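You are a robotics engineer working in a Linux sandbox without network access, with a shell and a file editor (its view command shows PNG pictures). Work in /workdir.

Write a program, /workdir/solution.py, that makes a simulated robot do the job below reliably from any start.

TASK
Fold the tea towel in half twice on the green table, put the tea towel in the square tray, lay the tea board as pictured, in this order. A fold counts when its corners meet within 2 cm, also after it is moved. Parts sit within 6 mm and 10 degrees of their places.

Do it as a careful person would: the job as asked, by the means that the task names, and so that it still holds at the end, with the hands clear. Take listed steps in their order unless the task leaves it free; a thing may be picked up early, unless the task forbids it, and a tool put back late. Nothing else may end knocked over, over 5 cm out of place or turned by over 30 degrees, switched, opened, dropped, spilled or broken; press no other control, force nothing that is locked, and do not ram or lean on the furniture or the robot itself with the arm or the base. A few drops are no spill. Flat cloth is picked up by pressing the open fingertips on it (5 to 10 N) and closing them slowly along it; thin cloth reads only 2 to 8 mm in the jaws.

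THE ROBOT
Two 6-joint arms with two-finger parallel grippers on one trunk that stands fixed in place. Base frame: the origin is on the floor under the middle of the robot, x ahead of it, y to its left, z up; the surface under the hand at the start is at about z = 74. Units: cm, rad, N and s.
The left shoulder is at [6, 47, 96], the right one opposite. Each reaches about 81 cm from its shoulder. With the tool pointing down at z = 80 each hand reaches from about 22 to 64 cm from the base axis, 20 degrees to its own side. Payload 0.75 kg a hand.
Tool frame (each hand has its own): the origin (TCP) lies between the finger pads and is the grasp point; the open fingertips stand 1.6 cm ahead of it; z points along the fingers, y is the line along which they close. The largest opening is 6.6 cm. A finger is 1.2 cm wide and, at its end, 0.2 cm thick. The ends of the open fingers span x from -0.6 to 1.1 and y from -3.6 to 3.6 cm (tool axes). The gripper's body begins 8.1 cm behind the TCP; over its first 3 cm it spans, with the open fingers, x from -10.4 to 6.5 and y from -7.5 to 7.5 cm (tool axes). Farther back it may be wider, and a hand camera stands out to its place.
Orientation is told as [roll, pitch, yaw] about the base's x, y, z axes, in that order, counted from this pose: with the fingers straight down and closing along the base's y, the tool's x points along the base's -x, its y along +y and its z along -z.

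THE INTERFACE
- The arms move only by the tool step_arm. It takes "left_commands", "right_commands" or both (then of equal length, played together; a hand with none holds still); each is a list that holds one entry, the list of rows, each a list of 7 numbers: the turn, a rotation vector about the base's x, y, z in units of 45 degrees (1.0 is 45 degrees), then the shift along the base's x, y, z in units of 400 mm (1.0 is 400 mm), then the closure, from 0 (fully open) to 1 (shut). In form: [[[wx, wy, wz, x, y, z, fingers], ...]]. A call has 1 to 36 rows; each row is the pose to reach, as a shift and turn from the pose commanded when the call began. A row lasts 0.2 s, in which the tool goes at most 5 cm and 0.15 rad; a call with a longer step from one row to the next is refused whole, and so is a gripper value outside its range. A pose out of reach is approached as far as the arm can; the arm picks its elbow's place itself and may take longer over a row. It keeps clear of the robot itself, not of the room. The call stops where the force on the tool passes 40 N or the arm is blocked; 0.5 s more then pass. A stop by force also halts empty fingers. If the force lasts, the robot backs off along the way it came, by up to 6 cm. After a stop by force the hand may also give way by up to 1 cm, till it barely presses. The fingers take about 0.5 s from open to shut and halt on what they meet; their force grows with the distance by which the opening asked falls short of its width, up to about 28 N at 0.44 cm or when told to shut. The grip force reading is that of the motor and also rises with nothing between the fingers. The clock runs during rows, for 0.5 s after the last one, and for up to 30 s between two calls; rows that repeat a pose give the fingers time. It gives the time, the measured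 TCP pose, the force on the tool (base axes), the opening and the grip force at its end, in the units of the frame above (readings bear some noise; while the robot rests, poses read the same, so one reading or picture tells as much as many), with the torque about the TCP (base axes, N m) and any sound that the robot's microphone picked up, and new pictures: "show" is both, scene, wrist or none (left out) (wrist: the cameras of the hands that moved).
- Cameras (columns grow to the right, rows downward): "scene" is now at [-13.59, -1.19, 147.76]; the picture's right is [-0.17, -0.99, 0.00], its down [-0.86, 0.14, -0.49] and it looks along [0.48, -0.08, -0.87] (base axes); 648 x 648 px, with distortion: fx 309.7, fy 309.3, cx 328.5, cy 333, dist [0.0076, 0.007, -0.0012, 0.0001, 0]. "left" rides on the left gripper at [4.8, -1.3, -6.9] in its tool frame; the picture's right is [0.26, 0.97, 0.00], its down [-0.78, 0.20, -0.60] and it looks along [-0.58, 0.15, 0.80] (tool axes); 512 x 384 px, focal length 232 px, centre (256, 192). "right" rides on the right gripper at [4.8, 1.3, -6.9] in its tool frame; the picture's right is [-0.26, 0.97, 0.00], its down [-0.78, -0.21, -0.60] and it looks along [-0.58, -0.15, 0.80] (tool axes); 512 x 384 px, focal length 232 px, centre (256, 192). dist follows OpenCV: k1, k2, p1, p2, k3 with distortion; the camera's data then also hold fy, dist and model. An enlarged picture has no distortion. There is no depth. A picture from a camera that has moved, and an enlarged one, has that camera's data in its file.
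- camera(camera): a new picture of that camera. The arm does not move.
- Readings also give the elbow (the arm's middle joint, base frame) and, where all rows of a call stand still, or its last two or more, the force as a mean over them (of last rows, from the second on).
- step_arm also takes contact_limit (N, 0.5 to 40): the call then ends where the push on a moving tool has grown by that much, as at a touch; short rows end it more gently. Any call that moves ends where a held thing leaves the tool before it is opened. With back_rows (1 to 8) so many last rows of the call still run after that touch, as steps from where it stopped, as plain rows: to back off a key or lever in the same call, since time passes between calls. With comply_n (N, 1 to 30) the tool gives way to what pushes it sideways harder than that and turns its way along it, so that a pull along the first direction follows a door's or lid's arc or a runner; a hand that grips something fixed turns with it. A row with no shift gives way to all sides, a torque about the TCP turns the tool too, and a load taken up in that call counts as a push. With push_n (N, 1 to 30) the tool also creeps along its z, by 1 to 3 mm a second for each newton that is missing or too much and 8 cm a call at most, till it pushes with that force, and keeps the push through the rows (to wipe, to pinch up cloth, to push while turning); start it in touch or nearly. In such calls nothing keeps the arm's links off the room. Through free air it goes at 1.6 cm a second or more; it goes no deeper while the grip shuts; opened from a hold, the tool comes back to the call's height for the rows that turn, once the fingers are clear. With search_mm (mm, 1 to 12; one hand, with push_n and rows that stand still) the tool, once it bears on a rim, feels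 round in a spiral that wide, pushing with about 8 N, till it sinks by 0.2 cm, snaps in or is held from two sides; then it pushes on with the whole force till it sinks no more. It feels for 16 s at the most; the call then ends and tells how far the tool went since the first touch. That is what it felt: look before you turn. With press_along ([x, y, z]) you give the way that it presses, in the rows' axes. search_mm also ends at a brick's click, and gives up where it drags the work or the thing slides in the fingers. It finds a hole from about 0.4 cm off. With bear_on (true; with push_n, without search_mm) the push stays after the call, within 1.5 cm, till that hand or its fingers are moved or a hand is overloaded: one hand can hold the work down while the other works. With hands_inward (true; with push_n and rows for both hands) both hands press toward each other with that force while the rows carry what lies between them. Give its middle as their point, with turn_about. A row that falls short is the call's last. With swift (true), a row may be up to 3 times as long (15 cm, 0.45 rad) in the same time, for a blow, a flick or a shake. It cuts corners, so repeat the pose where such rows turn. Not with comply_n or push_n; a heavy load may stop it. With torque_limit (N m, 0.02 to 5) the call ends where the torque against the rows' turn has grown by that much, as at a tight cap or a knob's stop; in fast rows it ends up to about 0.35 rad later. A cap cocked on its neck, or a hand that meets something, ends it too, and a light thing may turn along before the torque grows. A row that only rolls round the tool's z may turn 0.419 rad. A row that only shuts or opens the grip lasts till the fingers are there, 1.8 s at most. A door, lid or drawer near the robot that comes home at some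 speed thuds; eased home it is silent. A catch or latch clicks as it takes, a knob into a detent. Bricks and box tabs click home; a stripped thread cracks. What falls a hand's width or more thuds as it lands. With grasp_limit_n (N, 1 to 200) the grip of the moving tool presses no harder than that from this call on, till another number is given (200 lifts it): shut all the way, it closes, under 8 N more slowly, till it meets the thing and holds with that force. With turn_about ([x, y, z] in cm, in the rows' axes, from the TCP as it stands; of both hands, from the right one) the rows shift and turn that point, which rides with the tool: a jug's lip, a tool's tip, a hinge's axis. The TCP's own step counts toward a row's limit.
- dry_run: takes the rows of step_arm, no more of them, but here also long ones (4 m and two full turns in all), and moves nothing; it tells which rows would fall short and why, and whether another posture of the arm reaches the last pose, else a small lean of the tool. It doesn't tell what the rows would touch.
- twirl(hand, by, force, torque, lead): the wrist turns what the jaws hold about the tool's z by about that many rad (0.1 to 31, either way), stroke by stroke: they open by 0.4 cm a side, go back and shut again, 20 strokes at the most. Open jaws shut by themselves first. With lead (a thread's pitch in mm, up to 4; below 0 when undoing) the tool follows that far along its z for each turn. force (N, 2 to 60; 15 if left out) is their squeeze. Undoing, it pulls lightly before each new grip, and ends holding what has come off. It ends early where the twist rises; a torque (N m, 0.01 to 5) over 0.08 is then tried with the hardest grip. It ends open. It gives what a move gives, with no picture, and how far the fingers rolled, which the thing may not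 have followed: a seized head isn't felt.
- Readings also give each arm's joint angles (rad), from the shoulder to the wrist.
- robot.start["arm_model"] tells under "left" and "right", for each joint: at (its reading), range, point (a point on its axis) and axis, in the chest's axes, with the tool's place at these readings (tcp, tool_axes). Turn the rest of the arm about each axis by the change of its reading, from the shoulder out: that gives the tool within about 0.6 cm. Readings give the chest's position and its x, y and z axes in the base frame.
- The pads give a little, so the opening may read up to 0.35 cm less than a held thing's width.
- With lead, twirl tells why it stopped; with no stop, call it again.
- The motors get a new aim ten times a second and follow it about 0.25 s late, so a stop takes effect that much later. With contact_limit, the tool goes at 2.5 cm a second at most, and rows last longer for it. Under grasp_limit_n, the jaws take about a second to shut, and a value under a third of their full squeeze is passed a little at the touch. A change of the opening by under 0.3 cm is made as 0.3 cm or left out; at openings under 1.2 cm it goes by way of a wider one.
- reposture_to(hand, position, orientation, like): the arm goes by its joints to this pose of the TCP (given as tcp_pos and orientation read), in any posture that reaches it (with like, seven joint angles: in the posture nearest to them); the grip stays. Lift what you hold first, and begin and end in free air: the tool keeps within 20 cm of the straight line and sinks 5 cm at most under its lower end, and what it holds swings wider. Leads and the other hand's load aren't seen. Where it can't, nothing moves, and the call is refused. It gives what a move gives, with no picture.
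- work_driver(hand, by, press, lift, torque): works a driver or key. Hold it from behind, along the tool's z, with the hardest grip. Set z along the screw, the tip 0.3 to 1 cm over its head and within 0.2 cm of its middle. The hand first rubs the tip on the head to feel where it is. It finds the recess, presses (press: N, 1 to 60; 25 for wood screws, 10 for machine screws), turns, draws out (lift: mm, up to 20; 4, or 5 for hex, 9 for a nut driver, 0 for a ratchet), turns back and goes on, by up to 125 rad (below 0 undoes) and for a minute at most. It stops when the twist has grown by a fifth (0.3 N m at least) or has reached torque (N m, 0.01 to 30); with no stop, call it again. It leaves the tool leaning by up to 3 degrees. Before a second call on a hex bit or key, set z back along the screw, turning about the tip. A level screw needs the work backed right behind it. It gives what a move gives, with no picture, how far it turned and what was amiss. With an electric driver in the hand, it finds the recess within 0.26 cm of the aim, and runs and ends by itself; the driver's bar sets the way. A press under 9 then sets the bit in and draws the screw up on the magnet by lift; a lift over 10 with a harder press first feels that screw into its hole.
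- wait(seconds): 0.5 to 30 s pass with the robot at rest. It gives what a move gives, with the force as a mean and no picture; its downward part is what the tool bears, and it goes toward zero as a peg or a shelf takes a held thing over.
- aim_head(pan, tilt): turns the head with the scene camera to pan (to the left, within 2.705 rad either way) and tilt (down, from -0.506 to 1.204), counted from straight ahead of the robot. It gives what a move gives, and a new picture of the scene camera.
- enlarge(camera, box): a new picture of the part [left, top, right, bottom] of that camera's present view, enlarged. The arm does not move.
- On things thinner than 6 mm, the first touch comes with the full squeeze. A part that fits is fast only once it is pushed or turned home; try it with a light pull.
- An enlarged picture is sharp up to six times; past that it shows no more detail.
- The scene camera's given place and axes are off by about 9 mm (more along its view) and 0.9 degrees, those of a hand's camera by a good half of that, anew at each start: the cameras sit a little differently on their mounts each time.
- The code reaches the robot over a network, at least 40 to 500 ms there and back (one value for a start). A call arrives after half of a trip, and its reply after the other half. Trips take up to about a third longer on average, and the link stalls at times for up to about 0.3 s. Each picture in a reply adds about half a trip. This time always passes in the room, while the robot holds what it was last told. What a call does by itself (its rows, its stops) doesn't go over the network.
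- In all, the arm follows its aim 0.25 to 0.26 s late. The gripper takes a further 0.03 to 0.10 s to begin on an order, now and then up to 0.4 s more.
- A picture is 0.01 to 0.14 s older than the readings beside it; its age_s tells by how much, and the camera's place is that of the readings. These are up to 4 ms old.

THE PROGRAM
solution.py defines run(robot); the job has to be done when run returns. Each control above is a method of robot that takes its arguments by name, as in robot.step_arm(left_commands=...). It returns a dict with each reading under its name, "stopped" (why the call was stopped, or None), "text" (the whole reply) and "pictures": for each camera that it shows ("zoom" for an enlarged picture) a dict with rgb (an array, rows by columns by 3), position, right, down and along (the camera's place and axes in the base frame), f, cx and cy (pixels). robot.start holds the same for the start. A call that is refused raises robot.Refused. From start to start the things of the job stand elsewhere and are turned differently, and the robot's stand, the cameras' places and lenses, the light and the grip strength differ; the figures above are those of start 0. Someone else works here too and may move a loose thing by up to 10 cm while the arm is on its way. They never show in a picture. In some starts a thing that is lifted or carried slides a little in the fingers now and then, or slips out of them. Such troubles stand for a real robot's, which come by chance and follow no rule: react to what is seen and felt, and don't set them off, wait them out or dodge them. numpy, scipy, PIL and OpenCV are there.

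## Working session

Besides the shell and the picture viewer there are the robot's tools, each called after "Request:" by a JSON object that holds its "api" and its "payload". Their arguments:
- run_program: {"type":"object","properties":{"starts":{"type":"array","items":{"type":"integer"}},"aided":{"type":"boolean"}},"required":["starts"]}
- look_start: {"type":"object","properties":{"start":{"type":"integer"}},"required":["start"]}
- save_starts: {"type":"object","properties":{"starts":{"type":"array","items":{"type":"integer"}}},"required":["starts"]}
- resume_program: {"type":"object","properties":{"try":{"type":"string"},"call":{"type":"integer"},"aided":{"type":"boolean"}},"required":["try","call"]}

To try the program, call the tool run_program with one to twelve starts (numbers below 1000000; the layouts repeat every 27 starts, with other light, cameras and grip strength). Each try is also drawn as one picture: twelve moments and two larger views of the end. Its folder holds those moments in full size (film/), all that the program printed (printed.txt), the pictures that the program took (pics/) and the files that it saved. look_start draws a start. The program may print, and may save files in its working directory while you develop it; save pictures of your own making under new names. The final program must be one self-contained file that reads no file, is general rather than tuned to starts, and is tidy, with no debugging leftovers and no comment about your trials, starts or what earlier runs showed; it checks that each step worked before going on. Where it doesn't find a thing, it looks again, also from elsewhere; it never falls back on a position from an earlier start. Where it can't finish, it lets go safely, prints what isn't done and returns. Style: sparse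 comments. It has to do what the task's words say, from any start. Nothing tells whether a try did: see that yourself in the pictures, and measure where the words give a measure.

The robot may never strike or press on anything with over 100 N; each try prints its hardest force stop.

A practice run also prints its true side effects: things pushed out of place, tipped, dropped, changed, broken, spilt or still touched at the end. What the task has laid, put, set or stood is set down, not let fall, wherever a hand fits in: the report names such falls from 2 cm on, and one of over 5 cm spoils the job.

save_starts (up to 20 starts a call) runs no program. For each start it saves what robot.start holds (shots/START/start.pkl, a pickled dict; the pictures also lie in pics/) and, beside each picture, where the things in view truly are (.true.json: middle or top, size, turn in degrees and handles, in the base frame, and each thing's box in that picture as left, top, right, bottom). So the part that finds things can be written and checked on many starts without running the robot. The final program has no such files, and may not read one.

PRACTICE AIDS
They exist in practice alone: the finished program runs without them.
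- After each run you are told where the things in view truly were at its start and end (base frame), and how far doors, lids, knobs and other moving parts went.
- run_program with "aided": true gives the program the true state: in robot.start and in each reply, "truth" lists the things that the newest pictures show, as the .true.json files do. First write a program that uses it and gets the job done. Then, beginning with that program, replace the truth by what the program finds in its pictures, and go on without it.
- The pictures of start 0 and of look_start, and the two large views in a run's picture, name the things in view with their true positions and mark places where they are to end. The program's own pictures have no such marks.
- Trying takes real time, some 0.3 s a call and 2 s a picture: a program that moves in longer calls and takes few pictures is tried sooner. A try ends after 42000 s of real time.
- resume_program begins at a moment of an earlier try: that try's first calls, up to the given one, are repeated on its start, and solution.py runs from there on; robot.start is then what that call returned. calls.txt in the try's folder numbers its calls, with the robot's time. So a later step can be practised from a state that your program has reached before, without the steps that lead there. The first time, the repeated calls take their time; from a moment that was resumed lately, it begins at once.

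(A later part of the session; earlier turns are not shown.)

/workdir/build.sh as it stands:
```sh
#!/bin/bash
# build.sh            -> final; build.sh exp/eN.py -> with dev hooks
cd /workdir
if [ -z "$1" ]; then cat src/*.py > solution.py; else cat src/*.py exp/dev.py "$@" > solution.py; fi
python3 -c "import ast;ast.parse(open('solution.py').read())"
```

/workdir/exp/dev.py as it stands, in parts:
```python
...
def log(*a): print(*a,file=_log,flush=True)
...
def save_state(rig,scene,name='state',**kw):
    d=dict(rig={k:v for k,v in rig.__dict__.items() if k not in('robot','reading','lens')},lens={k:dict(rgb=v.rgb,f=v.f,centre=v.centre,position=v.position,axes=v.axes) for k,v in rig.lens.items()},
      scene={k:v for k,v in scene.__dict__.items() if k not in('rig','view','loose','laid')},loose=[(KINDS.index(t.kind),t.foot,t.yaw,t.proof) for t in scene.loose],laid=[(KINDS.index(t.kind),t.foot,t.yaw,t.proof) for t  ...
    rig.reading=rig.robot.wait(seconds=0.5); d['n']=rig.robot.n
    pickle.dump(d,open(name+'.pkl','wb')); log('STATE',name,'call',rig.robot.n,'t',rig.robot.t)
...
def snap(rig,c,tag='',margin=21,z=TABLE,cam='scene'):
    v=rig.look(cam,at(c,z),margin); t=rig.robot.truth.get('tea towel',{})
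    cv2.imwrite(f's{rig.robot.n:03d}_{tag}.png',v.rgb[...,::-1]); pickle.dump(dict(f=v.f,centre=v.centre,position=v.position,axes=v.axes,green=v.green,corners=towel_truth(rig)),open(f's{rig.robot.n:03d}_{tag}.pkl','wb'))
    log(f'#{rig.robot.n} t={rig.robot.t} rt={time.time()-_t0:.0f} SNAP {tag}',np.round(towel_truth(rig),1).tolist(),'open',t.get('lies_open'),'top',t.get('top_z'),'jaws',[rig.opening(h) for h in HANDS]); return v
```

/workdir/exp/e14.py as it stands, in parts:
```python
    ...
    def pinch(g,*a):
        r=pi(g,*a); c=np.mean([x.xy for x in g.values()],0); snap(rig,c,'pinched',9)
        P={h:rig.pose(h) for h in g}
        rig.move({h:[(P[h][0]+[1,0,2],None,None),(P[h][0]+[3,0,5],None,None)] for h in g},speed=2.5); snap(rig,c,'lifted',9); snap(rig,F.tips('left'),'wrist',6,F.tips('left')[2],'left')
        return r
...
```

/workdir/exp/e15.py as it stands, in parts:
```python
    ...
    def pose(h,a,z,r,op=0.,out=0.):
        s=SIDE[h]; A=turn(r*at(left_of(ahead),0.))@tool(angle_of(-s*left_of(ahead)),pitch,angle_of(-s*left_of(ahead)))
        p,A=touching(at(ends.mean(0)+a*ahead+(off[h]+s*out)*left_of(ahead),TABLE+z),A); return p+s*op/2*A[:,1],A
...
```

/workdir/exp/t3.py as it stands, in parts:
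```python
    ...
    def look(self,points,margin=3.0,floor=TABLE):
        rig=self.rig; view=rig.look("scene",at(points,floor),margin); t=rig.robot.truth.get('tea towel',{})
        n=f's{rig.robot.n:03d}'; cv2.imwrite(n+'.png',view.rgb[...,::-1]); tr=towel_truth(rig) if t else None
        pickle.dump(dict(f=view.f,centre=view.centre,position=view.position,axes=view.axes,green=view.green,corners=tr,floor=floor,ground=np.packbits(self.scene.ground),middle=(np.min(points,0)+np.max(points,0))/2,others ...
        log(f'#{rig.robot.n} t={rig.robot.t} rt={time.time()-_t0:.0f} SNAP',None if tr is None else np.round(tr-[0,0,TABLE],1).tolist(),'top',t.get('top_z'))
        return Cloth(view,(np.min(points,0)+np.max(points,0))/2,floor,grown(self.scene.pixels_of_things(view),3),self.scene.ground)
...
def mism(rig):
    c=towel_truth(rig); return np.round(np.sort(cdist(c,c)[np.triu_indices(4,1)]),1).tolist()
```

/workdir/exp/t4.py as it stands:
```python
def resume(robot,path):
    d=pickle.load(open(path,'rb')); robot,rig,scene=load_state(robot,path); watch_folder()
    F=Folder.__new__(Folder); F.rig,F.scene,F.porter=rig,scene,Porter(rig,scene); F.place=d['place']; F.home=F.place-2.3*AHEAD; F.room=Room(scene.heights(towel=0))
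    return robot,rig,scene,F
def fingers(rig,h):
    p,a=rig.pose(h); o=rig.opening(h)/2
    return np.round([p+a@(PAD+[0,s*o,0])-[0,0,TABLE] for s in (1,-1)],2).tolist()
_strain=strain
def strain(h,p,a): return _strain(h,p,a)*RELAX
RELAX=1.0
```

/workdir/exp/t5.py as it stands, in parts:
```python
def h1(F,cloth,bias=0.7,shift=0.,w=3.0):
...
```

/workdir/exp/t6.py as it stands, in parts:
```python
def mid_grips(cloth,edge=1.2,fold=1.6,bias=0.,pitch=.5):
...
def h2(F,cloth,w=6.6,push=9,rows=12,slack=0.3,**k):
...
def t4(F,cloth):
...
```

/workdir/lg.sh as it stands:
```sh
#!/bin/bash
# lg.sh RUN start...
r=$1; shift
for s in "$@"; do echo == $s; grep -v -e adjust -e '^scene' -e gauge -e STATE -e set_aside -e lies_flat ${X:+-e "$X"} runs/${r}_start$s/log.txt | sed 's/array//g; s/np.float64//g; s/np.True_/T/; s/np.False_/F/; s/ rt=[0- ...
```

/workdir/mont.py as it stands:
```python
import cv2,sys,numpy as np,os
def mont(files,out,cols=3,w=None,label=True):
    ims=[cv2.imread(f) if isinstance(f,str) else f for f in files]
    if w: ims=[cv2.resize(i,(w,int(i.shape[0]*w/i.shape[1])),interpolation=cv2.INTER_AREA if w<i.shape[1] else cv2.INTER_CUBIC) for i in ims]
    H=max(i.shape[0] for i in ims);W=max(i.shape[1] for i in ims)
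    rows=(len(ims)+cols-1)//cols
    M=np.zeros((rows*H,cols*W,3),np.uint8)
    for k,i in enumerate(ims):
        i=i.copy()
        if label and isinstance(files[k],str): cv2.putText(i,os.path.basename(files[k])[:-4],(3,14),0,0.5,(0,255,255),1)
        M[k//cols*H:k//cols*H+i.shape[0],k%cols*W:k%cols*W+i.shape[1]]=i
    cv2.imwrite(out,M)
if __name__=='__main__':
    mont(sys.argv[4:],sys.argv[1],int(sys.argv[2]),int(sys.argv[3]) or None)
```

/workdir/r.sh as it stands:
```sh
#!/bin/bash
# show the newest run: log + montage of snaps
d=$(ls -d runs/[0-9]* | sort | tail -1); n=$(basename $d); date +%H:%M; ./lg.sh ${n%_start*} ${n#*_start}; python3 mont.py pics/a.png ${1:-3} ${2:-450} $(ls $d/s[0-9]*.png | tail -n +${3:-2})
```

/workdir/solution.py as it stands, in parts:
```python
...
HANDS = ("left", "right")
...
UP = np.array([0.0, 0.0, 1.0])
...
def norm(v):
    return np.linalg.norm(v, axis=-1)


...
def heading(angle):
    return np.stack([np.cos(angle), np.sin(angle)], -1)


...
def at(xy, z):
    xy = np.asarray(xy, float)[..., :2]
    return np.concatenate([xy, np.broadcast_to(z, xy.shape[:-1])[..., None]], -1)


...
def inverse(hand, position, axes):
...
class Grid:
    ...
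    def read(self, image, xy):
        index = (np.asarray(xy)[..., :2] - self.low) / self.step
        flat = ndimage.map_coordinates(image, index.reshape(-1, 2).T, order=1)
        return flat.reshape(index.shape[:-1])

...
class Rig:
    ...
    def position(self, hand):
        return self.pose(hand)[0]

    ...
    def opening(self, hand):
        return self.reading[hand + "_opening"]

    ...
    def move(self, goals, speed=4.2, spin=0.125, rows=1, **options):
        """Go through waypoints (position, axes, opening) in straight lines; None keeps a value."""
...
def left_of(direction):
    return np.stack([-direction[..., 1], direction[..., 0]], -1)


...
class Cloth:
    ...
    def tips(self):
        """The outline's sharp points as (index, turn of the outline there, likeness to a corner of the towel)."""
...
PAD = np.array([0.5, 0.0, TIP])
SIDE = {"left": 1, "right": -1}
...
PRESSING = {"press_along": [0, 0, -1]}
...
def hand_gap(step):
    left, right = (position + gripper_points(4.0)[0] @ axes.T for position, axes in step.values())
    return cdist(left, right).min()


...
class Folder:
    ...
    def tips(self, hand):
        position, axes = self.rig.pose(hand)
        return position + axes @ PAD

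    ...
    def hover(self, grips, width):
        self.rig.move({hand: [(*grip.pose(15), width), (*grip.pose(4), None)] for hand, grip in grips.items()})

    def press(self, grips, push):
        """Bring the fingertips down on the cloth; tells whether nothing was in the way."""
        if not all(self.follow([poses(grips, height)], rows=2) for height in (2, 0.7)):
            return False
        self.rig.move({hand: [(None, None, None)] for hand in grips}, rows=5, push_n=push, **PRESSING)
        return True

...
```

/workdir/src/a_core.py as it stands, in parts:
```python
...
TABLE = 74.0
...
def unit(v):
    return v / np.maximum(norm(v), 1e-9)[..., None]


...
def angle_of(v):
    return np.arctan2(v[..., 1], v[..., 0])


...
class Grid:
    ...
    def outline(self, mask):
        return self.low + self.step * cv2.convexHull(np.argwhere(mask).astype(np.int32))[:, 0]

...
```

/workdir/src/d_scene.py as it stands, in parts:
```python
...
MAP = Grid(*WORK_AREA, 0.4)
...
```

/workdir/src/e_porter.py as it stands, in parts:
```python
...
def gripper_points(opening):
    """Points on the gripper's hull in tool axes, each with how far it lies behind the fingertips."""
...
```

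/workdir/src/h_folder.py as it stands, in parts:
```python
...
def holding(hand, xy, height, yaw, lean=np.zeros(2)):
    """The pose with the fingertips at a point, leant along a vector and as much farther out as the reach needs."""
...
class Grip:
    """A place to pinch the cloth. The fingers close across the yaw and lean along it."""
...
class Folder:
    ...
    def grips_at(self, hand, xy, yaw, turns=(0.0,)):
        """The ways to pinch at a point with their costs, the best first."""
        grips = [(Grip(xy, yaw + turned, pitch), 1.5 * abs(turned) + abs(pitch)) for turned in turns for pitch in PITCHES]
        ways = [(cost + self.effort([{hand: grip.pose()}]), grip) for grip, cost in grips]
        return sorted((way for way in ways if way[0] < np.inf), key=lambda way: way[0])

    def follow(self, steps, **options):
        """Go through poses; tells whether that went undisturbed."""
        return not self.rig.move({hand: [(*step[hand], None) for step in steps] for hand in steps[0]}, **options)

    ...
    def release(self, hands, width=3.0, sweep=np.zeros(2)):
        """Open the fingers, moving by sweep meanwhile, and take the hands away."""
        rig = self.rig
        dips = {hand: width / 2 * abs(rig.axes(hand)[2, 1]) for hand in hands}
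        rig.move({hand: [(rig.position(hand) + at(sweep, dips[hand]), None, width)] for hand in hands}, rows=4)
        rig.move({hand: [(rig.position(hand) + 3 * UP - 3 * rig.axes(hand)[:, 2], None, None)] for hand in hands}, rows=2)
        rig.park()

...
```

View /workdir/pics/a.png

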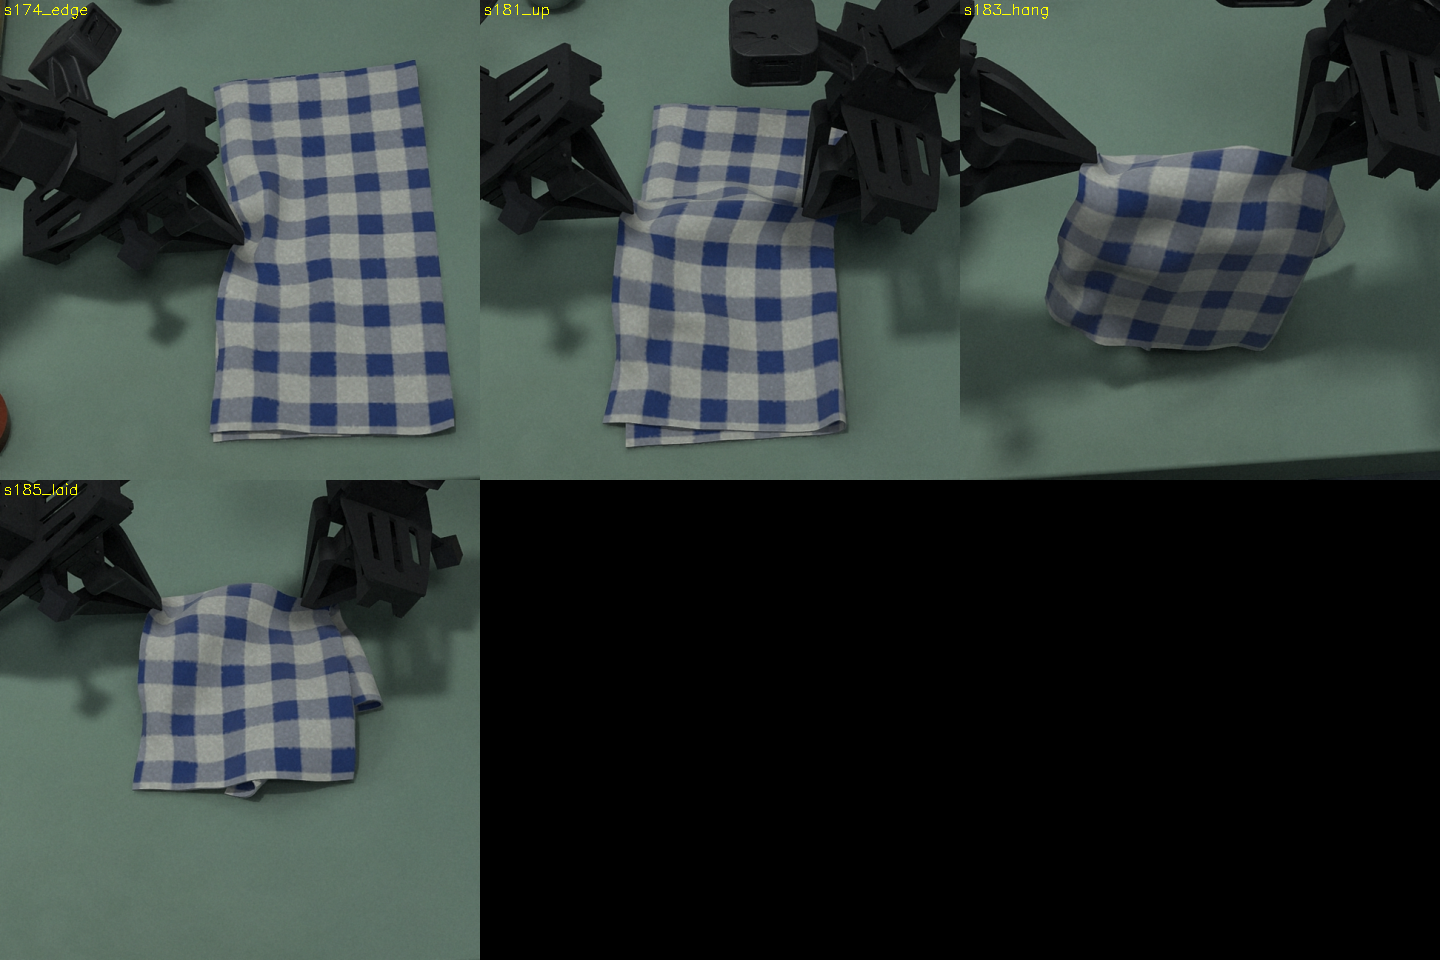

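```bash
cd /workdir; ./lg.sh 033 14
cat >> exp/t6.py <<'EOF'
def t2(F,cloth,w=3.6):
    rig=F.rig; near_left, near_right, far_right, far_left = cloth.corners
    d=unit(near_left+near_right-far_right-far_left); xy=(far_right+far_left)/2+1.2*d
    cost,g=F.grips_at('left',xy,angle_of(-d),(0.,))[0]; g=Grip(xy,angle_of(d)+np.pi/2,0.25); log('t2',g,strain('left',*g.pose()))
    F.pinch({'left':g},w,8.)
    def step(a,z): return {'left':holding('left',xy+a*d,z,g.yaw,g.lean)}
    F.follow([step(0.5,3),step(4,9),step(9,16),step(13,16),step(13,16),step(13,16)],speed=2.5); snap(rig,xy+13*d,'hang2',12,TABLE+10)
    F.follow([step(13,12.5),step(8,8.5),step(3,4.5),step(-.5,1.7),step(-.5,.8)],speed=1.5); snap(rig,xy+7*d,'laid2',12)
    F.release(['left']); snap(rig,xy+7*d,'done2',12)
EOF
cat > exp/e18.py <<'EOF'
SRC='/workdir/runs/032_start14/h1.pkl'
def run(robot):
    robot,rig,scene,F=resume(robot,SRC)
    try:
        cl=F.look(MAP.outline(scene.towel)); h2(F,cl); print(mism(rig)); save_state(rig,scene,'h2',place=F.place)
        t4(F,F.look(MAP.outline(scene.towel))); print(mism(rig))
        t2(F,F.look(MAP.outline(scene.towel))); print(mism(rig))
    except Exception: log(traceback.format_exc()); print('crash')
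EOF
./build.sh exp/t3.py exp/t4.py exp/t6.py exp/e18.py
```

```text
== 14
#144 t=262.4 SNAP [[31.5, 16.5, 0.1], [29.7, -11.6, 0.2], [57.9, -13.4, 0.1], [58.7, 14.5, 0.1]] top 75.7
#149 t=277.1 pinch True [('left', ([47.08, 14.02]), -94, 0, 'tip-aim', ([ 0.02, -0.14, 0.07]), 0.32), ('right', ([ 44.97, -11.4 ]), -94, 0, 'tip-aim', ([0.67, 0.47, 0.17]), 0.29)]
#160 t=297.5 SNAP [[26.1, 6.5, 0.4], [54.7, 7.4, 0.1], [55.3, 4.6, 0.2], [27.3, 2.8, 0.3]] top 76.6
left middle [40.66 7.2 ] [41.06 7.1 ]
right middle [41.16 -7.6 ] [41.06 -7.6 ]
2 [([ 0.03, -0.03, 2.3 ]), ([0.03, 0.09, 2.33])]
1.0 [([ 0.03, -0.02, 1.33]), ([0.07, 0.02, 1.36])]
0.5 [([ 0.07, -0.03, 0.82]), ([-0.19, 0.02, 0.7 ])]
0.1 [([ 0.14, -0.01, 0.48]), ([0.13, 0.08, 0.52])]
#167 t=309.1 SNAP land [[26.1, 6.4, 74.4], [54.7, 7.4, 74.1], [55.3, 4.6, 74.2], [27.3, 2.8, 74.3]] open 0.53 top 76.5 jaws [2.9, 2.9]
pushed [([ 0.28, -0.2 , 0.31]), ([0.42, 0.36, 0.43])]
#169 t=310.9 SNAP push [[26.2, 6.4, 74.4], [54.7, 7.4, 74.1], [55.4, 4.6, 74.2], [27.4, 2.7, 74.3]] open 0.52 top 76.5 jaws [2.92, 2.92]
shut [([ 0.39, -0.39, 0.33]), ([0.54, 0.57, 0.43])]
#171 t=318.3 SNAP shut [[28.6, 7.3, 74.4], [53.2, 7.9, 74.1], [54.7, 5.1, 74.1], [29.1, 3.3, 74.3]] open 0.5 top 76.6 jaws [0.16, 0.47]
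#172 t=318.3 SNAP shut [[28.6, 7.3, 74.4], [53.2, 7.9, 74.1], [54.7, 5.1, 74.1], [29.1, 3.3, 74.3]] open 0.5 top 76.6 jaws [0.16, 0.47]
#174 t=320.5 SNAP up [[28.8, 8.0, 74.4], [51.8, 7.6, 74.1], [52.6, 4.5, 74.1], [29.6, 4.3, 74.3]] open 0.45 top 79.8 jaws [0.16, 0.2]
#176 t=323.5 SNAP hang [[32.0, 8.8, 76.9], [33.2, 7.3, 76.5], [33.5, 2.5, 74.5], [30.6, 4.3, 77.0]] open 0.11 top 90.1 jaws [0.16, 0.2]
#178 t=327.8 SNAP laid [[36.6, 8.2, 74.7], [37.0, 6.8, 74.1], [36.0, 2.7, 74.1], [35.4, 3.1, 74.1]] open 0.28 top 76.6 jaws [0.16, 0.2]
#182 t=340.0 SNAP done [[36.6, 8.2, 74.7], [37.0, 6.8, 74.1], [36.0, 2.6, 74.1], [35.5, 3.2, 74.1]] open 0.28 top 76.6 jaws [6.41, 6.59]
```

Request:
{"api": "resume_program", "payload": {"try": "032_start14", "call": 166, "aided": true}}

```text
start 14: the program ran to its end; ended at 403 s after 45 calls; force stops 0; side effects: none; picture: runs/038_start14/film.png
truly, at the start (base frame, cm): tea towel middle [50.2, -4.2, 75.9], its own corners [[45.4, 4.7, 74.1], [46.4, -7.1, 74.1], [57.8, -11.8, 74.1], [59.2, 6.2, 74.1]], 34% lying open; green table top [58.8, 25.0, 74.0], turned 90.0 degrees; basket top [56.6, 32.5, 74.5], turned -88.0 degrees; bamboo tea board middle [43.8, -33.5, 75.1], turned -90.0 degrees; cup stand middle [32.3, 32.2, 74.6], turned -50.0 degrees; celadon cup middle [33.9, 41.7, 76.0], turned 36.0 degrees; cup stand middle [35.4, 7.7, 74.6], turned -57.0 degrees; celadon cup middle [41.1, 33.1, 76.0], turned -87.0 degrees; cup stand middle [28.7, 20.9, 74.6], turned -93.0 degrees; celadon cup middle [50.2, 12.7, 76.0], turned 129.0 degrees; small clay pot middle [72.6, -35.0, 76.8], turned 148.0 degrees; steel infuser middle [64.6, 11.3, 75.8], turned 162.0 degrees; clay lid middle [51.5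, -14.4, 75.5], turned 83.0 degrees; square tray middle [56.6, 32.5, 75.5], turned -88.0 degrees; thumb nut middle [35.8, 48.0, 74.5], turned -90.0 degrees; circuit board middle [43.8, 50.5, 75.0], turned -90.0 degrees
truly, at the end (base frame, cm): tea towel middle [45.5, -0.4, 75.2], its own corners [[38.4, 3.2, 75.0], [37.3, 1.4, 76.6], [38.6, 5.4, 74.8], [39.4, 3.5, 74.6]], 24% lying open; green table top [58.8, 25.0, 74.0], turned 90.0 degrees; basket top [56.6, 32.5, 74.5], turned -88.0 degrees; bamboo tea board middle [43.8, -33.5, 75.1], turned -90.0 degrees; cup stand middle [32.3, 32.2, 74.6], turned -50.0 degrees; celadon cup middle [33.9, 41.7, 76.0], turned 36.0 degrees; cup stand middle [36.4, 23.7, 74.6], turned -47.0 degrees; celadon cup middle [41.1, 33.1, 76.0], turned -87.0 degrees; cup stand middle [28.7, 20.9, 74.6], turned -93.0 degrees; celadon cup middle [41.6, 40.5, 76.0], turned 129.0 degrees; small clay pot middle [72.6, -35.0, 76.8], turned 148.0 degrees; steel infuser middle [64.6, 11.3, 75.8], turned 162.0 degrees; clay lid middle [63.5, -40.7, 75.5], turned 54.0 degrees; thumb nut middle [30.8, 48.0, 74.5], turned -90.0 degrees; thumb nut middle [35.8, 48.0, 74.5], turned -90.0 degrees; thumb nut middle [30.8, 53.0, 74.5], turned -90.0 degrees
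[0.2, 1.7, 2.0, 2.0, 2.1, 3.4]
[1.3, 2.2, 2.3, 2.6, 3.6, 4.6]
[1.1, 2.1, 2.2, 2.6, 3.6, 4.6]
```

```bash
cd /workdir; ./r.sh 4 400 5
```

```text
06:31
== 14
#167 t=309.9 SNAP [[26.4, 6.2, 0.1], [55.0, 6.0, 0.1], [55.0, 6.4, 0.2], [26.5, 6.3, 0.2]] top 75.0
left middle [40.93 6.71] [41.03 6.7 ]
right middle [40.97 -7.49] [41.07 -7.5 ]
pushed [([ 0.31, -0.43, 0.39]), ([0.35, 0.42, 0.4 ])]
shut [([ 0.39, -0.8 , 0.37]), ([0.6 , 0.71, 0.38])]
#174 t=328.1 SNAP up [[29.6, 6.7, 74.1], [51.9, 5.5, 74.1], [51.3, 6.1, 74.1], [29.6, 6.8, 74.3]] open 0.39 top 79.2 jaws [0.5, 0.34]
span 11.522895586797084 10.795659871058115
#176 t=331.1 SNAP hang [[31.0, 6.5, 76.7], [32.4, 5.1, 75.2], [32.5, 6.4, 76.7], [30.4, 6.3, 77.0]] open 0.07 top 90.6 jaws [0.5, 0.34]
span 11.614888308185114 10.795659871058115
#178 t=335.1 SNAP laid [[36.2, 6.6, 74.1], [35.4, 4.9, 74.2], [38.1, 6.7, 74.1], [36.0, 6.4, 74.2]] open 0.22 top 77.8 jaws [0.5, 0.34]
#182 t=347.6 SNAP done [[36.1, 6.6, 74.2], [35.3, 4.8, 74.2], [38.1, 6.7, 74.1], [36.0, 6.4, 74.2]] open 0.26 top 76.9 jaws [6.61, 6.41]
#184 t=348.8 SNAP [[36.1, 6.6, 0.2], [35.3, 4.8, 0.2], [38.1, 6.7, 0.1], [36.0, 6.4, 0.2]] top 76.9
t4 Grip(xy=([49.4, -5. ]), yaw=(-0.6831953986801255), pitch=(0.6283185307179586), tilt=0.0)
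#189 t=363.9 pinch True [('left', ([49.4, -5. ]), -39, 36, 'tip-aim', ([ 0.51, -0.71, 0.46]), 0.65)]
#191 t=367.7 SNAP hang4 [[33.3, 8.3, 76.3], [31.9, 5.0, 74.1], [35.3, 8.2, 74.1], [31.9, 9.9, 77.6]] open 0.13 top 92.4 jaws [0.22, 6.41]
#193 t=372.7 SNAP laid4 [[36.6, 2.4, 75.1], [35.7, 0.9, 76.8], [37.0, 4.9, 74.9], [37.8, 2.8, 74.6]] open 0.22 top 77.9 jaws [0.22, 6.41]
#197 t=379.8 SNAP done4 [[36.2, 2.6, 75.0], [35.3, 0.8, 76.6], [36.5, 4.9, 75.0], [37.4, 2.9, 74.6]] open 0.23 top 77.6 jaws [6.61, 6.41]
#198 t=379.8 SNAP [[36.2, 2.6, 1.0], [35.3, 0.8, 2.6], [36.5, 4.9, 1.0], [37.4, 2.9, 0.6]] top 77.6
t2 Grip(xy=([50.03, -0.55]), yaw=(-1.4964749620321802), pitch=0.25, tilt=0.0) 2.3848806154588473
#203 t=389.7 pinch True [('left', ([50.03, -0.55]), -86, 14, 'tip-aim', ([-0.85, 0.89, 0.36]), 1.58)]
#205 t=392.9 SNAP hang2 [[37.7, 3.2, 75.0], [36.6, 1.4, 76.6], [37.9, 5.4, 74.8], [38.7, 3.5, 74.6]] open 0.24 top 77.4 jaws [0.09, 6.41]
#207 t=396.9 SNAP laid2 [[37.7, 3.2, 75.0], [36.6, 1.4, 76.6], [37.9, 5.4, 74.8], [38.7, 3.5, 74.6]] open 0.24 top 77.4 jaws [0.09, 6.41]
#211 t=403.1 SNAP done2 [[37.7, 3.2, 75.0], [36.6, 1.4, 76.6], [37.9, 5.4, 74.8], [38.7, 3.5, 74.6]] open 0.24 top 77.4 jaws [6.55, 6.41]
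```

View /workdir/pics/a.png

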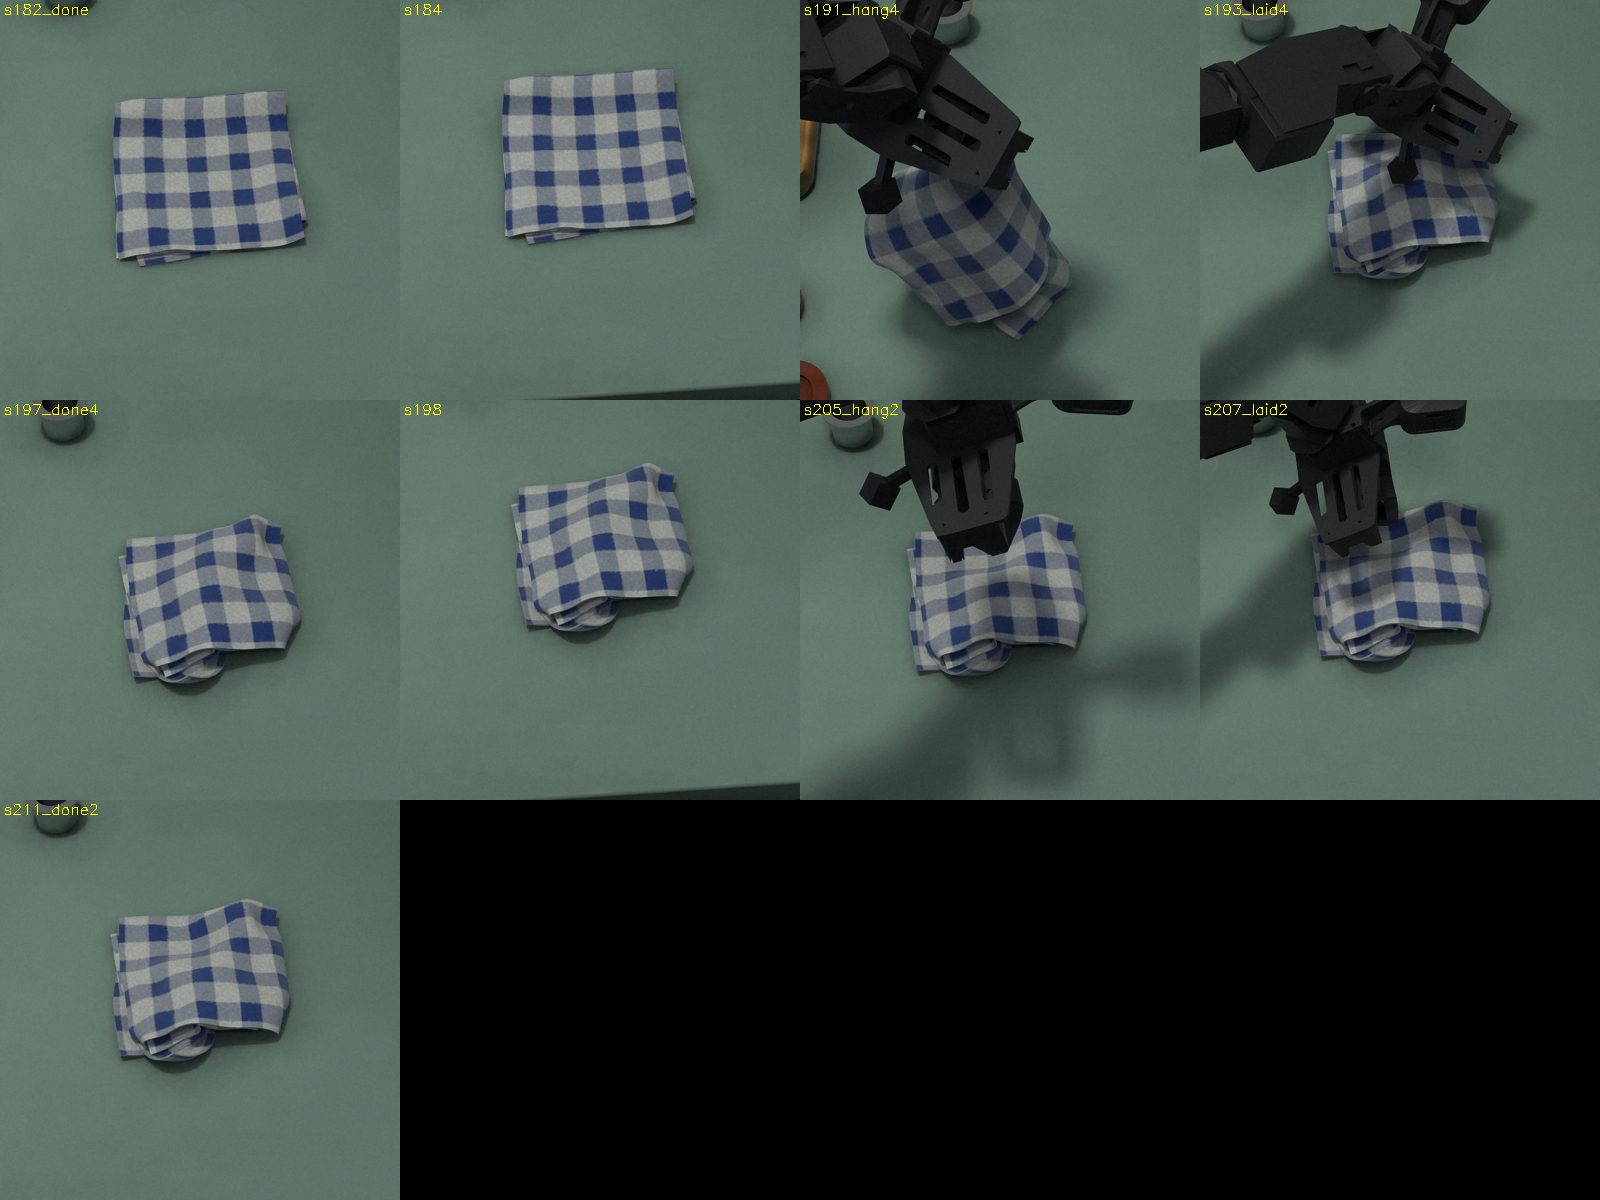

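```bash
cd /workdir
cat src/e_porter.py | sed -n 1,75p
cat > /tmp/k.py <<'EOF'
exec(open('/workdir/solution.py').read().split('import pickle, time, sys')[0])
np.set_printoptions(precision=2,suppress=True)
for fw in (0,.3,.5,.7):
  for x,z in ((49,15),(43,8),(38,3.5),(34.5,1.0)):
    st={h:holding(h,[x,s*5.4],z,-s*np.pi/2,np.array([fw,-s*.5])) for h,s in SIDE.items()}
    low=(st['left'][0]+gripper_points(1.0)[0]@st['left'][1].T)
    far=low[norm(low-st['left'][0])>5]
    print(fw,x,round(strain('left',*st['left']),2),round(hand_gap(st),1),round(far[:,2].min()-TABLE,1),inverse('left',*st['left']))
EOF
python3 /tmp/k.py
```

```text
# ---------------------------------------------------------------- planning grasps and ways

LEANS = np.radians([0, 10, 20, 30, 38, 45, 50, 55, 60])
YAWS = np.radians(np.arange(0, 360, 10))


@cache
def gripper_points(opening):
    """Points on the gripper's hull in tool axes, each with how far it lies behind the fingertips."""
    points = [[x, side * (opening / 2 + y), TIP - back] for back in (0, 0.7, 1.4, 2.2, 3.5, 5, 6.5, 8) for side in (1, -1)
              for x in (-0.6 - 0.1 * back, 0, 0.6 + 0.22 * back) for y in (0, 0.3 + 0.33 * back)]
    points += [[x, y, -6.4] for x in (3.0, 6.5) for y in (-3.5, 0, 3.5)]
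    points += [[x, y, z] for x in (-3.5, 0, 3.5) for y in (-7.5, -5.2, 5.2, 7.5) for z in (-8.1, -12)]
    points += [[x, y, z] for z, back in ((-8.1, -10.4), (-10.7, -10.4), (-13.3, -12.3), (-16, -12.3))
               for x in np.linspace(back, 6.5, 8) for y in (-3.3, 0, 3.3)]
    points += [[x, y, z] for x in (-5, 0, 5) for y in (-4, 0, 4) for z in (-19, -22.5)]
    return np.array(points), np.minimum(TIP - np.array(points)[:, 2], 9)


class Room:
    """Tells how far the gripper stays from a map of heights."""

    def __init__(self, heights):
        self.levels = TABLE + np.r_[np.arange(0, 10, 0.25), 20]
        self.gaps = np.stack([MAP.distance_to(heights > level + 0.01) for level in self.levels]) - MAP.step / 2

    def spare(self, position, axes, opening):
        points, back = gripper_points(opening)
        points = position + points @ axes.T
        level = np.searchsorted(self.levels, points[:, 2] + 0.05 - 0.1 * back) - 1
        gaps = self.gaps[(np.maximum(level, 0), *MAP.index(points))]
        return np.where((level < 0) & (back > 2), -1, gaps - 0.08 * back).min()


def grasp_pose(thing, lean, yaw):
    kind, axes = thing.kind, tool(yaw, lean, yaw)
    height = kind.grip + (0.1 if kind is POT else 0.3) * np.sin(lean)
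    return thing.foot + height * UP + (kind.depth - TIP) * axes[:, 2], axes


def grasp_costs(hand, thing, room):
    """What each grasp costs, by lean and by yaw from the thing's own; infinite if blocked or out of reach."""
    costs = np.full((len(LEANS), len(YAWS)), np.inf)
    distance = norm((thing.foot - SHOULDER[hand])[:2])
    off = np.abs(wrap(thing.yaw + YAWS - bearing(hand, thing.foot)))
    for row, lean in enumerate(LEANS):
        near_enough = np.hypot(distance - 22 * np.sin(lean) * np.cos(off), 20 * np.sin(lean) * np.sin(off)) < 60
        for column in np.flatnonzero(near_enough & (off < (1.5 if row else 2.7))):
            position, axes = grasp_pose(thing, lean, thing.yaw + YAWS[column])
            spare = room.spare(position, axes, thing.kind.jaws())
            effort = strain(hand, position, axes) if spare > 0.1 else 1
            if effort < 1:
                costs[row, column] = 1.5 * effort ** 2 + 3 * max(0, 1 - spare) + 0.15 * off[column]
    return costs + LEANS[:, None] * (1.5 if thing.kind in (CUP, INFUSER, LID) else 2.5)


@dataclass
class Plan:
    cost: float
    hand: str
    lean: float
    taking: float   # the hand's yaw from the thing's own, where it is taken and where it is set down
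    setting: float


def best_plan(kind, taking, setting):
    """Join the grasp costs of both hands at two places. The pot keeps its yaw in the hand."""
    plans = []
    for hand in HANDS:
        if kind is POT:
            total = taking[hand] + setting[hand]
            row, first = np.unravel_index(np.argmin(total), total.shape)
            last = first
0 49 0.0 1.0 19.1 [-0.64  0.91  0.88 -0.45  1.08  1.1 ]
0 43 0.0 1.0 12.1 [-0.71  0.84  1.26 -0.55  0.78  1.21]
0 38 0.0 1.0 7.6 [-0.78  0.83  1.47 -0.67  0.58  1.31]
0 34.5 0.0 1.0 5.1 [-0.84  0.83  1.58 -0.79  0.47  1.4 ]
0.3 49 0.0 0.3 17.9 [-0.71  0.75  1.2  -0.29  0.65  1.04]
0.3 43 0.35 0.3 10.9 [-0.8   0.74  1.49 -0.36  0.36  1.07]
0.3 38 1.13 0.3 6.4 [-0.89  0.76  1.65 -0.48  0.17  1.14]
0.3 34.5 1.59 0.3 3.9 [-0.96  0.78  1.74 -0.84  0.05  1.43]
0.5 49 0.27 0.3 16.7 [-0.77  0.69  1.36 -0.02  0.38  0.82]
0.5 43 1.29 0.3 9.7 [-0.87  0.71  1.61  0.45  0.13  0.27]
0.5 38 1.71 0.3 5.2 [-0.97  0.76  1.74  2.03  0.13 -1.38]
0.5 34.5 2.18 0.3 2.7 [-1.05  0.79  1.81  2.31  0.23 -1.74]
0.7 49 0.97 0.1 15.4 [-0.83  0.67  1.49  0.88  0.21 -0.06]
0.7 43 1.66 0.1 8.4 [-0.94  0.73  1.69  1.99  0.27 -1.27]
0.7 38 2.06 0.1 3.9 [-1.05  0.8   1.8   2.23  0.41 -1.62]
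0.7 34.5 2.11 0.1 1.4 [-1.14  0.84  1.85  2.26  0.51 -1.74]
```

```bash
cd /workdir; cat > exp/t7.py <<'EOF'
def edge_pinch(F,hand,xy,inward,w,inside,pitch,thick,facing,push=8.,rows=10):
    """xy: point on the edge; inner finger lands `inside` and stays."""
    rig=F.rig; yaw=angle_of(facing*left_of(inward))
    def pose(o,z=0.):
        t=facing*min(thick/max(o,.01),.3)
        return Grip(xy+(inside-o/2)*inward,yaw,pitch,t).pose(z+thick/2)
    log('edge strain',strain(hand,*pose(w)),strain(hand,*pose(0.5)))
    rig.move({hand:[(*pose(w,12),w),(*pose(w,4),None)]})
    for z in (2,.7): rig.move({hand:[(*pose(w,z),None)]},rows=2)
    rig.move({hand:[(None,None,None)]},rows=5,push_n=push,**PRESSING); log('pressed',fingers(rig,hand))
    dz=(rig.position(hand)-pose(w)[0])*UP
    rig.move({hand:[(pose(o)[0]+dz,pose(o)[1],o) for o in np.linspace(w,0,rows+1)[1:]]},push_n=push,grasp_limit_n=200,**PRESSING); log('shut',fingers(rig,hand),rig.opening(hand))
    return xy+inside*inward,yaw
def h2(F,cloth,w=6.6,push=9,rows=12,slack=0.3,end=44.,back=.45,**k):
    rig=F.rig; grips,across,ahead=mid_grips(cloth,**k)
    c=(grips['left'].xy+grips['right'].xy)/2
    F.hover(grips,w); F.press(grips,push); log('pushed',[F.tips(h)-at(grips[h].xy,TABLE) for h in HANDS])
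    rig.move({hand: [(None, None, 0.0)] for hand in grips},rows=rows, push_n=push, grasp_limit_n=200, **PRESSING); log('shut',[F.tips(h)-at(grips[h].xy,TABLE) for h in HANDS])
    half=norm(grips['left'].xy-grips['right'].xy)/2-slack; e=end-c[0]
    def step(a,z,b=0.): return {h:holding(h,c+a*ahead-s*half*across,z,grips[h].yaw,grips[h].lean-b*ahead) for h,s in SIDE.items()}
    F.follow([step(0,3),step(0,4),step(0,10),step(0,15),step(e-13,15),step(e-13,15),step(e-13,15)],speed=2.5); snap(rig,c+(e-13)*ahead,'hang',12,TABLE+8)
    st=[step(e+a,z,b*back) for a,z,b in ((-13,12,0),(-7.5,7.5,.4),(-3,3.5,.8),(0,1.7,1),(0.1,1.0,1))]; log('strain',[round(strain('left',*s['left']),2) for s in st])
    F.follow(st,speed=1.5); snap(rig,c+(e-5)*ahead,'laid',12)
    F.release(HANDS); snap(rig,c+(e-5)*ahead,'done',11)
def t2(F,cloth):
    rig=F.rig; near_left, near_right, far_right, far_left = cloth.corners
    d=unit(near_left+near_right-far_right-far_left); m=(far_right+far_left)/2
    xy,yaw=edge_pinch(F,'left',m,d,4.2,3.0,0.4,0.4,1); snap(rig,xy,'pinch',10)
    def step(a,z): return {'left':holding('left',xy+a*d,z,yaw,.4*heading(yaw))}
    F.follow([step(0.5,3),step(4,9),step(9,15),step(11,15),step(11,15),step(11,15)],speed=2.5); snap(rig,xy+13*d,'hang2',12,TABLE+10)
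    F.follow([step(11,11.5),step(7,8),step(2.5,4.5),step(-.5,1.7),step(-.5,.8)],speed=1.5); snap(rig,xy+5*d,'laid2',12)
    F.release(['left']); snap(rig,xy+5*d,'done2',12)
EOF
cat > exp/e18.py <<'EOF'
SRC='/workdir/runs/032_start14/h1.pkl'
def run(robot):
    robot,rig,scene,F=resume(robot,SRC)
    try:
        cl=F.look(MAP.outline(scene.towel)); h2(F,cl); print(mism(rig)); save_state(rig,scene,'h2',place=F.place)
        t2(F,F.look(MAP.outline(scene.towel))); print(mism(rig))
    except Exception: log(traceback.format_exc()); print('crash')
EOF
./build.sh exp/t3.py exp/t4.py exp/t6.py exp/t7.py exp/e18.py
cat > /tmp/k.py <<'EOF'
exec(open('/workdir/solution.py').read().split('import pickle, time, sys')[0])
np.set_printoptions(precision=2,suppress=True)
inward=np.array([-1.,0]); facing=1; yaw=angle_of(facing*left_of(inward)); print(yaw)
p,a=Grip(np.array([44,0.]),yaw,.4,facing*.1).pose(); print([p+a@(PAD+[0,s*2,0]) for s in (1,-1)],strain('left',p,a))
EOF
python3 /tmp/k.py
```

```text
-1.5707963267948966
[array([45.99,  0.  , 74.43]), array([42.01, -0.  , 74.03])] 0.0
```

```bash
cd /workdir; sed -i 's/t=facing\*min(thick/t=-facing*min(thick/' exp/t7.py; ./build.sh exp/t3.py exp/t4.py exp/t6.py exp/t7.py exp/e18.py
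```

```text
(no output)
```

Request:
{"api": "resume_program", "payload": {"try": "032_start14", "call": 166, "aided": true}}

```text
start 14: the program ran to its end; ended at 366 s after 30 calls; force stops 0; side effects: none; picture: runs/039_start14/film.png
truly, at the start (base frame, cm): tea towel middle [50.2, -4.2, 75.9], its own corners [[45.4, 4.7, 74.1], [46.4, -7.1, 74.1], [57.8, -11.8, 74.1], [59.2, 6.2, 74.1]], 34% lying open; green table top [58.8, 25.0, 74.0], turned 90.0 degrees; basket top [56.6, 32.5, 74.5], turned -88.0 degrees; bamboo tea board middle [43.8, -33.5, 75.1], turned -90.0 degrees; cup stand middle [32.3, 32.2, 74.6], turned -50.0 degrees; celadon cup middle [33.9, 41.7, 76.0], turned 36.0 degrees; cup stand middle [35.4, 7.7, 74.6], turned -57.0 degrees; celadon cup middle [41.1, 33.1, 76.0], turned -87.0 degrees; cup stand middle [28.7, 20.9, 74.6], turned -93.0 degrees; celadon cup middle [50.2, 12.7, 76.0], turned 129.0 degrees; small clay pot middle [72.6, -35.0, 76.8], turned 148.0 degrees; steel infuser middle [64.6, 11.3, 75.8], turned 162.0 degrees; clay lid middle [51.5, -14.4, 75.5], turned 83.0 degrees; square tray middle [56.6, 32.5, 75.5], turned -88.0 degrees; thumb nut middle [35.8, 48.0, 74.5], turned -90.0 degrees; circuit board middle [43.8, 50.5, 75.0], turned -90.0 degrees
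truly, at the end (base frame, cm): tea towel middle [39.7, -0.8, 74.4], its own corners [[32.0, 5.9, 74.1], [31.4, 3.6, 74.4], [33.4, 5.7, 74.1], [33.0, 5.7, 74.4]], 27% lying open; green table top [58.8, 25.0, 74.0], turned 90.0 degrees; basket top [56.6, 32.5, 74.5], turned -88.0 degrees; bamboo tea board middle [43.8, -33.5, 75.1], turned -90.0 degrees; cup stand middle [32.3, 32.2, 74.6], turned -50.0 degrees; celadon cup middle [33.9, 41.7, 76.0], turned 36.0 degrees; cup stand middle [36.4, 23.7, 74.6], turned -47.0 degrees; celadon cup middle [41.1, 33.1, 76.0], turned -87.0 degrees; cup stand middle [28.7, 20.9, 74.6], turned -93.0 degrees; celadon cup middle [41.6, 40.5, 76.0], turned 129.0 degrees; small clay pot middle [72.6, -35.0, 76.8], turned 148.0 degrees; steel infuser middle [64.6, 11.3, 75.8], turned 162.0 degrees; clay lid middle [63.5, -40.7, 75.5], turned 54.0 degrees; thumb nut middle [30.8, 48.0, 74.5], turned -90.0 degrees; thumb nut middle [35.8, 48.0, 74.5], turned -90.0 degrees; thumb nut middle [30.8, 53.0, 74.5], turned -90.0 degrees
[0.3, 1.1, 1.1, 2.2, 2.4, 2.8]
[0.5, 1.1, 1.4, 2.4, 2.6, 2.9]
```

```bash
cd /workdir; ./r.sh 4 400 2
```

```text
06:41
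== 14
#167 t=309.9 SNAP [[26.4, 6.2, 0.1], [55.0, 6.0, 0.1], [55.0, 6.4, 0.2], [26.5, 6.3, 0.2]] top 75.0
left middle [40.93 6.71] [41.03 6.7 ]
right middle [40.97 -7.49] [41.07 -7.5 ]
pushed [([ 0.13, -0.25, 0.37]), ([0.3 , 0.33, 0.39])]
shut [([ 0.05, -0.45, 0.36]), ([0.46, 0.55, 0.38])]
#174 t=329.9 SNAP hang [[29.0, 6.6, 76.3], [31.1, 4.8, 74.7], [31.4, 6.1, 76.2], [28.5, 6.5, 76.8]] open 0.07 top 90.2 jaws [0.43, 0.43]
strain [0.0, 0.0, 0.0, (0.48), (0.51)]
#176 t=333.9 SNAP laid [[32.7, 6.6, 74.1], [31.9, 4.4, 74.3], [33.9, 6.3, 74.1], [32.7, 6.4, 74.3]] open 0.24 top 77.7 jaws [0.43, 0.43]
#180 t=340.9 SNAP done [[32.7, 6.6, 74.1], [31.8, 4.4, 74.4], [33.8, 6.3, 74.1], [32.7, 6.4, 74.3]] open 0.27 top 75.8 jaws [6.37, 6.35]
#182 t=342.2 SNAP [[32.7, 6.6, 0.1], [31.8, 4.4, 0.4], [33.8, 6.3, 0.1], [32.7, 6.4, 0.3]] top 75.8
edge strain 0.6991673509494911 1.288516517205245
pressed [[49.35, -0.4, 0.08], [45.25, -0.59, 0.4]]
shut [[47.61, -0.33, 0.13], [45.9, -0.43, 0.49]] 1.75
#188 t=351.9 SNAP pinch [[33.5, 6.6, 74.1], [32.6, 4.4, 74.4], [34.6, 6.3, 74.1], [33.7, 6.4, 74.3]] open 0.27 top 75.9 jaws [1.75, 6.35]
#190 t=355.1 SNAP hang2 [[29.2, 8.1, 74.1], [28.1, 6.0, 74.3], [30.4, 7.7, 74.1], [29.7, 7.9, 74.3]] open 0.13 top 85.6 jaws [0.22, 6.35]
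#192 t=358.6 SNAP laid2 [[31.3, 5.8, 74.1], [30.7, 3.6, 74.4], [32.7, 5.7, 74.1], [32.3, 5.7, 74.4]] open 0.27 top 76.7 jaws [0.22, 6.35]
#196 t=365.5 SNAP done2 [[31.3, 5.9, 74.1], [30.7, 3.6, 74.4], [32.7, 5.7, 74.1], [32.3, 5.7, 74.4]] open 0.27 top 76.1 jaws [6.35, 6.35]
```

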